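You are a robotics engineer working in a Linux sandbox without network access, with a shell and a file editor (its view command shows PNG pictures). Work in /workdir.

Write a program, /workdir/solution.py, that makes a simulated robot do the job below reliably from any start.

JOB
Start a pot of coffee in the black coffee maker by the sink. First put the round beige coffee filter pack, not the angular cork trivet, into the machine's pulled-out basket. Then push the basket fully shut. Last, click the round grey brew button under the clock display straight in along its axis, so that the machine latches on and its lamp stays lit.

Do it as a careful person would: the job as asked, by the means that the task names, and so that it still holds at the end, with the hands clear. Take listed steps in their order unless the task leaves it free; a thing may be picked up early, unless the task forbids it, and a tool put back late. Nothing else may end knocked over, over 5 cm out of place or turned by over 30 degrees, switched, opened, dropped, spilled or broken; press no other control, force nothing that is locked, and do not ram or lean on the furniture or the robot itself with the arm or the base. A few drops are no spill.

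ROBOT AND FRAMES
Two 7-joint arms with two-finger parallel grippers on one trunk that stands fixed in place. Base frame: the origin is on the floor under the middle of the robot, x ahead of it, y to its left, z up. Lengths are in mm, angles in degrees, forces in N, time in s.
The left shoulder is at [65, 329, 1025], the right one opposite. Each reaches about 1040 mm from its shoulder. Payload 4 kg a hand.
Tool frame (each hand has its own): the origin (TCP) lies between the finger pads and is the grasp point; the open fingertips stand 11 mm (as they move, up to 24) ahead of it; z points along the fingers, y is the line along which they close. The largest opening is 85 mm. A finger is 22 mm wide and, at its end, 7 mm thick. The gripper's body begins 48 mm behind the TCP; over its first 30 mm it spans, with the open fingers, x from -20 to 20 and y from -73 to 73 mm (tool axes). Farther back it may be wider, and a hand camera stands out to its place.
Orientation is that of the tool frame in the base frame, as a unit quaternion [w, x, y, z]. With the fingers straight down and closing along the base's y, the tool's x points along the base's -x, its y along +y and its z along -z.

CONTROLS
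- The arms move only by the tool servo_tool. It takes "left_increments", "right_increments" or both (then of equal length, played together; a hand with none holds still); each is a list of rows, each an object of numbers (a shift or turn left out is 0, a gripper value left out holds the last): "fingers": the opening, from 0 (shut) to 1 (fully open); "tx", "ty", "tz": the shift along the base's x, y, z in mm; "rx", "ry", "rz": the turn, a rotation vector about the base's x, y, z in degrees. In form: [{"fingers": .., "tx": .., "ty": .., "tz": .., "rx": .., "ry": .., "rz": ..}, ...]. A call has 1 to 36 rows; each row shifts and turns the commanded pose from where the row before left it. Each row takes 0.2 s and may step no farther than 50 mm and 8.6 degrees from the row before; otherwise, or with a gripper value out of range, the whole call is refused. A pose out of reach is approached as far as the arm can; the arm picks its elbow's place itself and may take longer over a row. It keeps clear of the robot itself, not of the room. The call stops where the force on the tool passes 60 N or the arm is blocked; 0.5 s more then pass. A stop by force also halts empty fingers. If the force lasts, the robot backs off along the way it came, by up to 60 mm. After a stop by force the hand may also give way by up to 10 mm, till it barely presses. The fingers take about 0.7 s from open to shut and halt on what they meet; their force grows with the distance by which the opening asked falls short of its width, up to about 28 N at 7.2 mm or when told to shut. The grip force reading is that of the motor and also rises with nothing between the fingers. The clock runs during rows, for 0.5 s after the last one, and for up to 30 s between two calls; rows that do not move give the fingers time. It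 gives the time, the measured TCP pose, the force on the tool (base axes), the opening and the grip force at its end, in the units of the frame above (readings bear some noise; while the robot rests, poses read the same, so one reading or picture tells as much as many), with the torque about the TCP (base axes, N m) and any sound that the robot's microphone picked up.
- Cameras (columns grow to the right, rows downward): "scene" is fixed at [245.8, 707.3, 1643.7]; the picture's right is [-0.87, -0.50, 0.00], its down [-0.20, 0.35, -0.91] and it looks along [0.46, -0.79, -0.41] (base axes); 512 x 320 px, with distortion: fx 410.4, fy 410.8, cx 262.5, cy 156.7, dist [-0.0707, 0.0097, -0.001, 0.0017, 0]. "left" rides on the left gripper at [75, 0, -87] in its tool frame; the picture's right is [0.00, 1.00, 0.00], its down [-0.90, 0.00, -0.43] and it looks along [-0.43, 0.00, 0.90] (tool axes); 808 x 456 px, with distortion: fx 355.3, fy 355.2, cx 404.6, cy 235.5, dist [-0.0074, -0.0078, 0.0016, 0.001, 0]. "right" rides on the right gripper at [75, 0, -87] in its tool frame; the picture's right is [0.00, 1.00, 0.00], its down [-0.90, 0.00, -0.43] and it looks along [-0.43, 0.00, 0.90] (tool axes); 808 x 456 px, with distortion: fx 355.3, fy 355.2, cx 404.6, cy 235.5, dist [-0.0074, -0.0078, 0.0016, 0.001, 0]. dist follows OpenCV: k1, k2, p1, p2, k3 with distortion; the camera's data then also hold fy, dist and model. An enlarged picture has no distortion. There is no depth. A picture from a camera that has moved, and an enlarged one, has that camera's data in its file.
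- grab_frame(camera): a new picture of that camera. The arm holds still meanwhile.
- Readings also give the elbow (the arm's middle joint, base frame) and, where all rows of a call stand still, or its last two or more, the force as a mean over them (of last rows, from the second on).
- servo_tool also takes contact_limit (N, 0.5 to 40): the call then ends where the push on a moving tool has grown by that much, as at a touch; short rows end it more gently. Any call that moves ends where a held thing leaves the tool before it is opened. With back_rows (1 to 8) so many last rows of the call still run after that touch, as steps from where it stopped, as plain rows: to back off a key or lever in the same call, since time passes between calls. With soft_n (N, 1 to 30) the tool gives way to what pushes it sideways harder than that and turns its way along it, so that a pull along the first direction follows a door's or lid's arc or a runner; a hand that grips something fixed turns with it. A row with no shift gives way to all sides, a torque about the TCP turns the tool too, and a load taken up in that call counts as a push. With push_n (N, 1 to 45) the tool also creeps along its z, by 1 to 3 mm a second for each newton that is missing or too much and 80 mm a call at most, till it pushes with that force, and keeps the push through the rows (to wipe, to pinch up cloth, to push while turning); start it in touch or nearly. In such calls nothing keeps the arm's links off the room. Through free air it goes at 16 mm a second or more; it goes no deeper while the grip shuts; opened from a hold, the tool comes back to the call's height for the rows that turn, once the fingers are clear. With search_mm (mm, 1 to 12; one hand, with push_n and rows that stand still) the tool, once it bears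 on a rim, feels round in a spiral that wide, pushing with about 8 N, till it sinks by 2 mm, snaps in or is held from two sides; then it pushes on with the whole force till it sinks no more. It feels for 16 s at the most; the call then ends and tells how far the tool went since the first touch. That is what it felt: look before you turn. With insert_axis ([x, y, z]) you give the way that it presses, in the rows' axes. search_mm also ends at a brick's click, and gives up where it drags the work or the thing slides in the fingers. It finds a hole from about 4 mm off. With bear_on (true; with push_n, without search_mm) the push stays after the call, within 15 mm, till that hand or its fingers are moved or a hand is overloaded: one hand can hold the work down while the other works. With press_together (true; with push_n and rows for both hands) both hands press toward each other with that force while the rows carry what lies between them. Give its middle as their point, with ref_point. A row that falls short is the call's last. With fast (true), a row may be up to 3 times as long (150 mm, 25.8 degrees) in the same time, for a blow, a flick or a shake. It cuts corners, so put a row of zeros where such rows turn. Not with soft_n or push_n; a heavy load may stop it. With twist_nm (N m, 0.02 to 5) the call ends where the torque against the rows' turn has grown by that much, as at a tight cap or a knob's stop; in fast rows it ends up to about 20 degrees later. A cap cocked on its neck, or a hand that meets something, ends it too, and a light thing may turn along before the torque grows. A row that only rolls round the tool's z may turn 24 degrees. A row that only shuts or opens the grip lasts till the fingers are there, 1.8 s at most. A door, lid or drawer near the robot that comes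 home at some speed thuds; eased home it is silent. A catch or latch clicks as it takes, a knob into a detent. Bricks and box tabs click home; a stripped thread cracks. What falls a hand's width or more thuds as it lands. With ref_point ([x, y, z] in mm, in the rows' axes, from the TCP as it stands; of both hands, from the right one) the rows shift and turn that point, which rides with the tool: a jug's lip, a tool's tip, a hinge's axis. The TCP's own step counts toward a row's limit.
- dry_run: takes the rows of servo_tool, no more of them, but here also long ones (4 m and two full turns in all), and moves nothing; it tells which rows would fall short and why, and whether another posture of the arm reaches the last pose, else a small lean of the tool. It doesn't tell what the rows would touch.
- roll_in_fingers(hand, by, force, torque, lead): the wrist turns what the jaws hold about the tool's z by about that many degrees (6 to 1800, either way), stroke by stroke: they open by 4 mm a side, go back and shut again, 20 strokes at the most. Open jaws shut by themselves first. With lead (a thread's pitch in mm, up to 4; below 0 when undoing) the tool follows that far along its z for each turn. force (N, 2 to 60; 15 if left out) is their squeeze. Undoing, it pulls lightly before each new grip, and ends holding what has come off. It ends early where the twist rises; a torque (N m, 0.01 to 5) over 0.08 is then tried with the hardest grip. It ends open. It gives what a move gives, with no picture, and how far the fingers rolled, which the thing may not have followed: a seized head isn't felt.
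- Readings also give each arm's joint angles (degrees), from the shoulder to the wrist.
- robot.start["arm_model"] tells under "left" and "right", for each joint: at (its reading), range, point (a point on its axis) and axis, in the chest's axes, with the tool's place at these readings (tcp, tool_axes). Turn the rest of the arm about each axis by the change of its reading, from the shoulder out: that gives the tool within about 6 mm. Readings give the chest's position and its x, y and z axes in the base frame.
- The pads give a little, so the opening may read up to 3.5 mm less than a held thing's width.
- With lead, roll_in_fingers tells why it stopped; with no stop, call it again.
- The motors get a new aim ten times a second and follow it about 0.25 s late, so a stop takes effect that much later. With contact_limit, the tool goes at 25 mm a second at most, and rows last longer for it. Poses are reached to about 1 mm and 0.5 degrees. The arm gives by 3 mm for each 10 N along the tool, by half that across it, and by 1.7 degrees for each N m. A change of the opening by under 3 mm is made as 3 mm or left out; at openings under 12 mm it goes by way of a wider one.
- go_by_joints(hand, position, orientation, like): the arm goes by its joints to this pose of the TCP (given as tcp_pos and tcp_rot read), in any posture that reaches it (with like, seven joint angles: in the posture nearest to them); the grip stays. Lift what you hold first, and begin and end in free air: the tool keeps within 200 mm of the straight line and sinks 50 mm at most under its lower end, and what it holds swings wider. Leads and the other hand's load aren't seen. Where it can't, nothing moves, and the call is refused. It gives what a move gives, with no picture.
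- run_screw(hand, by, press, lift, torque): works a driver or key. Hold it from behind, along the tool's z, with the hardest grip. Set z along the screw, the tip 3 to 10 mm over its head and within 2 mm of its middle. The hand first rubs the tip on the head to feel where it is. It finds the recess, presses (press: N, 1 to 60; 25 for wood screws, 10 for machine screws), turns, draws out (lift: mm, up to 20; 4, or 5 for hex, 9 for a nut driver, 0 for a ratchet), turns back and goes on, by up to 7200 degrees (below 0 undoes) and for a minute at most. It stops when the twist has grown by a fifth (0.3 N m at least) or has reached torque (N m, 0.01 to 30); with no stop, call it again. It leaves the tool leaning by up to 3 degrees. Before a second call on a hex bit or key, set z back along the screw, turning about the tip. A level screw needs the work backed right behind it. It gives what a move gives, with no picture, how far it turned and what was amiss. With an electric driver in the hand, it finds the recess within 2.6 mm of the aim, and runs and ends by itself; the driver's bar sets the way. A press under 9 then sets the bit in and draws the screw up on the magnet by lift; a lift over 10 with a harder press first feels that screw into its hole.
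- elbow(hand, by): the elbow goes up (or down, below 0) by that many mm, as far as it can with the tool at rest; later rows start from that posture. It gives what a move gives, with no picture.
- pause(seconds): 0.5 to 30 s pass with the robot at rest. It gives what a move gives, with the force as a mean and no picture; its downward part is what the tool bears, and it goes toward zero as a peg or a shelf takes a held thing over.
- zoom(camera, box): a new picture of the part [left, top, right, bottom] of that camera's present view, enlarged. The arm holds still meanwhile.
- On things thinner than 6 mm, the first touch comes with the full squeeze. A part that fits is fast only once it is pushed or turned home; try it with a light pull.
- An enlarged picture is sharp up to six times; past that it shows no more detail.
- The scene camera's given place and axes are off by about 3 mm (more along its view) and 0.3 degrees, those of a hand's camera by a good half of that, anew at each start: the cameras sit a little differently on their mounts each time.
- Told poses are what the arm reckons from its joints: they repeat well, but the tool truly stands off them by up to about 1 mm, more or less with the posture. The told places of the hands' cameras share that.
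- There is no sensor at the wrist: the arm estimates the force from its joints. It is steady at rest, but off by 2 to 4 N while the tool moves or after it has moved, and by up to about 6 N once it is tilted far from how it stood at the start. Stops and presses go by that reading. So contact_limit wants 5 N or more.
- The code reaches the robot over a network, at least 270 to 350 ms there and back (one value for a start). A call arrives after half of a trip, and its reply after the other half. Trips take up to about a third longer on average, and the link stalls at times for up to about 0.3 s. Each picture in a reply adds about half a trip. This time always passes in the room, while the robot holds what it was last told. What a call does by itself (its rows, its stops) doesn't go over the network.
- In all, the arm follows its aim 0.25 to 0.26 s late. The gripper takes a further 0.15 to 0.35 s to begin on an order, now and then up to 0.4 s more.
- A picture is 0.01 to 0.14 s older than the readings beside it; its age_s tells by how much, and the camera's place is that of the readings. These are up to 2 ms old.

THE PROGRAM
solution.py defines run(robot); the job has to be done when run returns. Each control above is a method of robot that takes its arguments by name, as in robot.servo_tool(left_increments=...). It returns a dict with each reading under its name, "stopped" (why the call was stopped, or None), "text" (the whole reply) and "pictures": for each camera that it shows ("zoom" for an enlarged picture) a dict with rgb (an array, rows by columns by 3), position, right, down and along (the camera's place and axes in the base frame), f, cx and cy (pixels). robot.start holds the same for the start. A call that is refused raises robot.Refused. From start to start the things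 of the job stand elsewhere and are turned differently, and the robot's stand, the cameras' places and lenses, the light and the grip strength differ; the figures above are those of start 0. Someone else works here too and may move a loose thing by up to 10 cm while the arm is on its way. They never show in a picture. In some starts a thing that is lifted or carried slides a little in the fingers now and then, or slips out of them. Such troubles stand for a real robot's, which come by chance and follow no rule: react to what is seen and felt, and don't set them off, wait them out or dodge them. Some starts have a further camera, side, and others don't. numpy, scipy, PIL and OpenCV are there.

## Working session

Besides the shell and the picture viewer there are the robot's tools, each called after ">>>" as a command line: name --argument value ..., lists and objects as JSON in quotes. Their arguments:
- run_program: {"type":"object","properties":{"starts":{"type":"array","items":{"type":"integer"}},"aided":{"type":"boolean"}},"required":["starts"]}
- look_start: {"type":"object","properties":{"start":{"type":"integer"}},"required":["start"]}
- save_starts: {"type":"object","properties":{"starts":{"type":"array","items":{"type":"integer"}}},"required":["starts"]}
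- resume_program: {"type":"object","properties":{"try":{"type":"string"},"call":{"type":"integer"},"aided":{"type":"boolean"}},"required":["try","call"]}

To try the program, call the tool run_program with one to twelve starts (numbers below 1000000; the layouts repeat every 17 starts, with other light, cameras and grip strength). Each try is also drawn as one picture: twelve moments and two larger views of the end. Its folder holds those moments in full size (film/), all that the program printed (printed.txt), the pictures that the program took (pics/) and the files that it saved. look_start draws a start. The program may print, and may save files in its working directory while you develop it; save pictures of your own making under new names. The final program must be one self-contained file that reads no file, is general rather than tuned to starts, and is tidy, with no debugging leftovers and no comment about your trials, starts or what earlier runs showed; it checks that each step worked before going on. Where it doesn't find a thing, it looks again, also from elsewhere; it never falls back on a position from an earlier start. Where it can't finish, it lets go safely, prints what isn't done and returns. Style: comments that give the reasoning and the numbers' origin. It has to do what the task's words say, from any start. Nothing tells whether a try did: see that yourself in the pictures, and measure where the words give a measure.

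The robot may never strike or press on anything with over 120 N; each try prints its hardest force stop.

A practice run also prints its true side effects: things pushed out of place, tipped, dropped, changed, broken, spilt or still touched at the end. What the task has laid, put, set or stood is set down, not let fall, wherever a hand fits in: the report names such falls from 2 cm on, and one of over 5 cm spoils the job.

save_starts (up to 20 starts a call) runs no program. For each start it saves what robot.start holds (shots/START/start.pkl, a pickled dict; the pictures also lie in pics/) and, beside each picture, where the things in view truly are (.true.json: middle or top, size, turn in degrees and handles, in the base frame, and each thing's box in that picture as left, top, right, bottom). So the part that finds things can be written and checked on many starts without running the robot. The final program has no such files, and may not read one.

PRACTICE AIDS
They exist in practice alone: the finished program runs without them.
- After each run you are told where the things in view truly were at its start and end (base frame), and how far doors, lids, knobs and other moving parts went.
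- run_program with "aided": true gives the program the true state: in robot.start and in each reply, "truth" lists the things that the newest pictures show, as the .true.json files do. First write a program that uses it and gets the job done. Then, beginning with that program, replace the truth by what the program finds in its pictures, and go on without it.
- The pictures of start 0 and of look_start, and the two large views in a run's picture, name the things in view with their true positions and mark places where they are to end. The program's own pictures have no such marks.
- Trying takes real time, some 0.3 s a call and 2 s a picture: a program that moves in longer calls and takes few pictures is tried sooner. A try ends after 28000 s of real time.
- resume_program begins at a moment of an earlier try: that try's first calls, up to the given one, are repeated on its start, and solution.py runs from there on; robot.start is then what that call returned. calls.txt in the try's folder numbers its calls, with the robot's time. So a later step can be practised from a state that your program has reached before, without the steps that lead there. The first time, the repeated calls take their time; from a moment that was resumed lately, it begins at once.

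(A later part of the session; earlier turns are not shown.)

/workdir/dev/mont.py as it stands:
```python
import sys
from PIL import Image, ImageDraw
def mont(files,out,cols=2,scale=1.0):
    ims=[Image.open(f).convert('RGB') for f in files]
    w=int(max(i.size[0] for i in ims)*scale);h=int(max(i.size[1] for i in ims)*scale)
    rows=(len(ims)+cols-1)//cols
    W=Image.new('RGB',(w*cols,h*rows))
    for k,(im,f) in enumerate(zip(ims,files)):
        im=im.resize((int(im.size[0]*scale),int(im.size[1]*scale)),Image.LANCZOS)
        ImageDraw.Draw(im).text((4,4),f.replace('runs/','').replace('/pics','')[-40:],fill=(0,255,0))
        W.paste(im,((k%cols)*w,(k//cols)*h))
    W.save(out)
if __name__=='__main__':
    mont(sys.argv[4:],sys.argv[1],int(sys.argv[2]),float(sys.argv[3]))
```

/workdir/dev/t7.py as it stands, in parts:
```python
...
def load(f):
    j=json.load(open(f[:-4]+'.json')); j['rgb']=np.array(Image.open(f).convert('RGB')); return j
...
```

```bash
cd /workdir && for n in 025 037 048 051 057 065 074 078; do echo -n "$n "; python -c "
import json;d=json.load(open('runs/033_start527016/pics/${n}_right.json'));print({k:d[k] for k in d if k in('position','along','t','age_s')})"; done; cat runs/033_start527016/printed.txt; grep -l "left the tool" runs/*/printed.txt
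```

```text
025 {'position': [758.8, -148.3, 1059.6], 'along': [0.2829, 0.0313, -0.9586], 'age_s': 0.042}
037 {'position': [759.8, -148.1, 1077.4], 'along': [0.276, 0.0282, -0.9607], 'age_s': 0.03}
048 {'position': [667.5, -121.8, 1310.3], 'along': [0.4433, 0.0511, -0.8949], 'age_s': 0.04}
051 {'position': [705.9, -117.8, 1310.8], 'along': [0.4074, 0.044, -0.9122], 'age_s': 0.026}
057 {'position': [507.2, -141.5, 1215.3], 'along': [0.414, 0.047, -0.9091], 'age_s': 0.041}
065 {'position': [692.5, -118.8, 1061.4], 'along': [0.2819, -0.0308, -0.959], 'age_s': 0.028}
074 {'position': [691.7, -120.1, 1080.0], 'along': [0.2867, -0.0202, -0.9578], 'age_s': 0.035}
078 {'position': [697.4, -118.0, 1303.0], 'along': [0.2808, 0.0288, -0.9593], 'age_s': 0.027}
Trying again: the right hand did not get where it should (stopped in row 12 (right hand): the held thing left the tool; the commanded pose is now the measured one).
The pack is in the basket, the basket is shut and the lamp is lit.
runs/008_start3/printed.txt
runs/013_start2/printed.txt
runs/014_start2/printed.txt
runs/015_start2/printed.txt
runs/015_start3/printed.txt
runs/020_start3/printed.txt
runs/033_start527016/printed.txt
```

View /workdir/runs/033_start527016/film/04_64s.png

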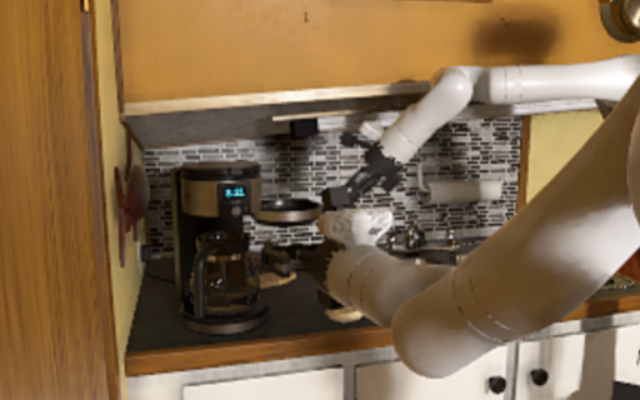

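```bash
cd /workdir && cp solution.py dev/final_keep.py && cat > solution.py <<'EOF'
def show(tag, r):
    print(tag, r["t"], r["right_tcp_pos"], "width", r["right_gripper_width"], "grip", r["right_gripper_force"],
          "force", r["right_force"], r.get("stopped"))


def run(robot):
    show("start", robot.start)
    print(robot.start["text"][-400:])
    robot.grab_frame(camera="right")
    r = robot.servo_tool(right_increments=[{"tz": 224 / 12}] * 12)
    show("lift", r)
    print(r["text"][:300], "...", r["text"][-300:])
    robot.grab_frame(camera="right")
EOF
```

```text
(no output)
```

>>> resume_program --try "033_start527016" --call 29

```text
start 527016: the program ran to its end; ended at 65 s after 3 calls; force stops 0; side effects: coffee filter pack1 was dropped, not set down; coffee filter pack was let fall 18 cm into its place; picture: runs/034_start527016/film.png
truly, at the start (base frame, mm): coffee filter pack middle [762.0, -148.0, 930.0], turned 74.0 degrees; coffee filter basket middle [829.0, -109.0, 1131.0], slid to 140.0 (shut 0.0, open 140.0); brew button middle [832.0, 66.0, 1169.0], slid to -0.0 (shut 0.0, open 3.0); tap spout middle [708.0, -589.0, 1002.0], turned to 0.0 degrees (shut 0.0, open 80.0); toilet door middle [573.0, 651.0, 896.0], turned to 0.0 degrees (shut 0.0, open 100.0)
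truly, at the end (base frame, mm): coffee filter pack middle [698.0, -120.0, 932.0], turned 78.0 degrees; inside of the coffee filter basket top [834.0, -102.0, 1124.0], turned -123.0 degrees; coffee filter basket middle [829.0, -109.0, 1131.0], slid to 140.0 (shut 0.0, open 140.0); brew button middle [832.0, 66.0, 1169.0], slid to -0.0 (shut 0.0, open 3.0); coffee maker lid middle [907.0, 15.0, 1243.0], turned to 0.0 degrees (shut 0.0, open 130.0); coffee carafe middle [902.0, 42.0, 1029.0], turned -73.0 degrees; coffee maker middle [938.0, -3.0, 1078.0], turned -123.0 degrees; cork trivet middle [966.0, -232.0, 926.0], turned -110.0 degrees
truly, parts that move: coffee filter basket slides from 0 (shut) to 140 (open) mm: 140 at the start, 140 to 140 on the way, 140 at the end; brew button slides from 0 (shut) to 3 (open) mm: -0 at the start, -0 to -0 on the way, -0 at the end; tap spout turns from 0 (shut) to 80 (open) degrees: 0 at the start, 0 to 0 on the way, 0 at the end; toilet door turns from 0 (shut) to 100 (open) degrees: 0 at the start, 0 to 0 on the way, 0 at the end; coffee maker lid turns from 0 (shut) to 130 (open) degrees: 0 at the start, 0 to 0 on the way, 0 at the end; top sink drawer slides from 0 (shut) to 352 (open) mm: 0 at the start, 0 to 0 on the way, 0 at the end
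start 61.2 [698.9, -118.1, 962.2] width 80.6 grip 7.4 force [1.7, 0.5, -1.0] None
0.933, 0.055, 0.356]
right_force: [1.7, 0.5, -1.0]
right_torque: [-0.34, -0.1, -0.39]
right_gripper_width: 80.6
right_gripper_force: 7.4
right_joint angles: [28.8, 31.8, 8.4, 95.4, 27.8, 14.2, -41.2]
right_elbow: [257.9, -226.9, 1382.0]
right joints allow a turn about the tool's z of: [220.0, -250.0]
chest position: [0.0, 0.1, 1024.9]
chest axes: [[1.0, 0.0, 0.0], [0.0, 1.0, 0.0], [0.0, 0.0, 1.0]]
lift 64.7 [698.9, -118.6, 1168.9] width 78.3 grip 0.1 force [-0.8, -0.2, -1.8] stopped in row 12 (right hand): the held thing left the tool; the commanded pose is now the measured one
t: 64.7
left_tcp_pos: [593.4, 216.3, 1170.0]
left_tcp_rot: [0.199, 0.679, -0.199, 0.679]
left_force: [-1.4, -1.9, 0.5]
left_torque: [0.23, 0.2, 0.6]
left_gripper_width: 85.1
left_gripper_force: 0.0
left_joint angles: [-65.0, 39.9, -79.1, 130.8, 27.0, -39.0, 19.2]
left_elbow: [161.9, 574.9, 1351.9]
r ... .1, -279.1, 1414.1]
right joints allow a turn about the tool's z of: [200.0, -220.0]
chest position: [0.0, 0.1, 1024.9]
chest axes: [[1.0, 0.0, 0.0], [0.0, 1.0, 0.0], [0.0, 0.0, 1.0]]
heard: thud
stopped in row 12 (right hand): the held thing left the tool; the commanded pose is now the measured one
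```

```bash
cd /workdir && cat > solution.py <<'EOF'
def show(tag, r):
    print(tag, r["t"], r["right_tcp_pos"], "width", r["right_gripper_width"], "grip", r["right_gripper_force"],
          r.get("stopped"))


def run(robot):
    show("start", robot.start)
    robot.grab_frame(camera="right")
    for i in range(6):
        r = robot.servo_tool(right_increments=[{"tz": 224 / 12}] * 2)
        show("lift", r)
        robot.grab_frame(camera="right")
        if r["stopped"]:
            break
EOF
```

```text
(no output)
```

>>> resume_program --try "033_start527016" --call 29

```text
start 527016: the program ran to its end; ended at 72 s after 13 calls; force stops 0; side effects: coffee filter pack1 is still touched; picture: runs/035_start527016/film.png
truly, at the start (base frame, mm): coffee filter pack middle [762.0, -148.0, 930.0], turned 74.0 degrees; coffee filter basket middle [829.0, -109.0, 1131.0], slid to 140.0 (shut 0.0, open 140.0); brew button middle [832.0, 66.0, 1169.0], slid to -0.0 (shut 0.0, open 3.0); tap spout middle [708.0, -589.0, 1002.0], turned to 0.0 degrees (shut 0.0, open 80.0); toilet door middle [573.0, 651.0, 896.0], turned to 0.0 degrees (shut 0.0, open 100.0)
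truly, at the end (base frame, mm): coffee filter pack middle [700.0, -118.0, 1178.0], turned 74.0 degrees; inside of the coffee filter basket top [834.0, -102.0, 1124.0], turned -123.0 degrees; coffee filter basket middle [829.0, -109.0, 1131.0], slid to 140.0 (shut 0.0, open 140.0); brew button middle [832.0, 66.0, 1169.0], slid to -0.0 (shut 0.0, open 3.0); coffee maker lid middle [907.0, 15.0, 1243.0], turned to 0.0 degrees (shut 0.0, open 130.0); coffee carafe middle [902.0, 42.0, 1029.0], turned -73.0 degrees; coffee maker middle [938.0, -3.0, 1078.0], turned -123.0 degrees; cork trivet middle [966.0, -232.0, 926.0], turned -110.0 degrees
truly, parts that move: coffee filter basket slides from 0 (shut) to 140 (open) mm: 140 at the start, 140 to 140 on the way, 140 at the end; brew button slides from 0 (shut) to 3 (open) mm: -0 at the start, -0 to -0 on the way, -0 at the end; tap spout turns from 0 (shut) to 80 (open) degrees: 0 at the start, 0 to 0 on the way, 0 at the end; toilet door turns from 0 (shut) to 100 (open) degrees: 0 at the start, 0 to 0 on the way, 0 at the end; top sink drawer slides from 0 (shut) to 352 (open) mm: 0 at the start, 0 to 0 on the way, 0 at the end; coffee maker lid turns from 0 (shut) to 130 (open) degrees: 0 at the start, 0 to 0 on the way, 0 at the end
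start 61.2 [698.9, -118.1, 962.2] width 80.6 grip 7.4 None
lift 62.9 [698.6, -118.0, 1000.2] width 80.6 grip 8.0 None
lift 64.6 [699.0, -118.2, 1037.5] width 80.6 grip 7.7 None
lift 66.2 [698.6, -118.3, 1074.0] width 80.6 grip 7.4 None
lift 68.2 [698.4, -118.1, 1111.3] width 80.6 grip 7.5 None
lift 70.0 [698.1, -118.6, 1150.0] width 80.6 grip 7.8 None
lift 71.8 [698.3, -118.3, 1186.5] width 80.6 grip 7.1 None
```

```bash
cd /workdir && cp dev/final_keep.py solution.py && md5sum solution.py dev/final.py && ls runs/035_*/pics/*.png && python dev/mont.py dev/slip_steps.png 4 0.5 runs/035_start527016/pics/*_right.png
```

```text
991bdda70ed825f5f6f84cca3b3d4431  solution.py
991bdda70ed825f5f6f84cca3b3d4431  dev/final.py
runs/035_start527016/pics/041_right.png
runs/035_start527016/pics/043_right.png
runs/035_start527016/pics/046_right.png
runs/035_start527016/pics/048_right.png
runs/035_start527016/pics/050_right.png
runs/035_start527016/pics/053_right.png
runs/035_start527016/pics/055_right.png
```

View /workdir/dev/slip_steps.png

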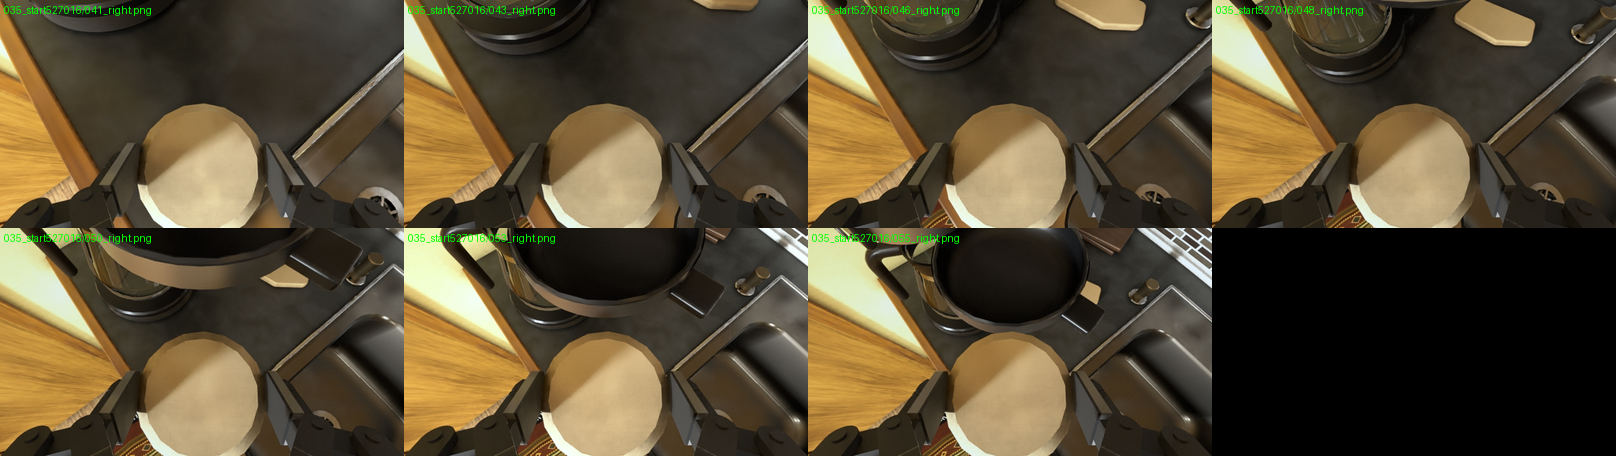

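```bash
cd /workdir && md5sum solution.py runs/032_start170000/solution.py runs/033_start561000/solution.py && python -c "import ast;t=ast.parse(open('solution.py').read());print([n.name for n in t.body if isinstance(n,ast.FunctionDef) and n.name=='run'])" && grep -nE "open\(|pickle|imwrite|truth|dbg" solution.py; echo "--- retries in the 24 tries"; grep -H "Trying again\|Stopped" runs/03[23]_*/printed.txt; echo "--- finished:"; grep -l "the lamp is lit" runs/03[23]_*/printed.txt | wc -l
```

```text
991bdda70ed825f5f6f84cca3b3d4431  solution.py
991bdda70ed825f5f6f84cca3b3d4431  runs/032_start170000/solution.py
991bdda70ed825f5f6f84cca3b3d4431  runs/033_start561000/solution.py
['run']
--- retries in the 24 tries
runs/032_start170000/printed.txt:Trying again: the pack is no longer where it was.
runs/032_start170000/printed.txt:Trying again: the hand is too flat for the basket and has to take the pack anew.
runs/032_start187001/printed.txt:Trying again: the pack is no longer where it was.
runs/032_start323009/printed.txt:Trying again: a finger met something on its way round the pack.
runs/032_start340010/printed.txt:Trying again: the hand is too flat for the basket and has to take the pack anew.
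runs/033_start374012/printed.txt:Trying again: the pack is no longer where it was.
runs/033_start527016/printed.txt:Trying again: the right hand did not get where it should (stopped in row 12 (right hand): the held thing left the tool; the commanded pose is now the measured one).
--- finished:
24
```

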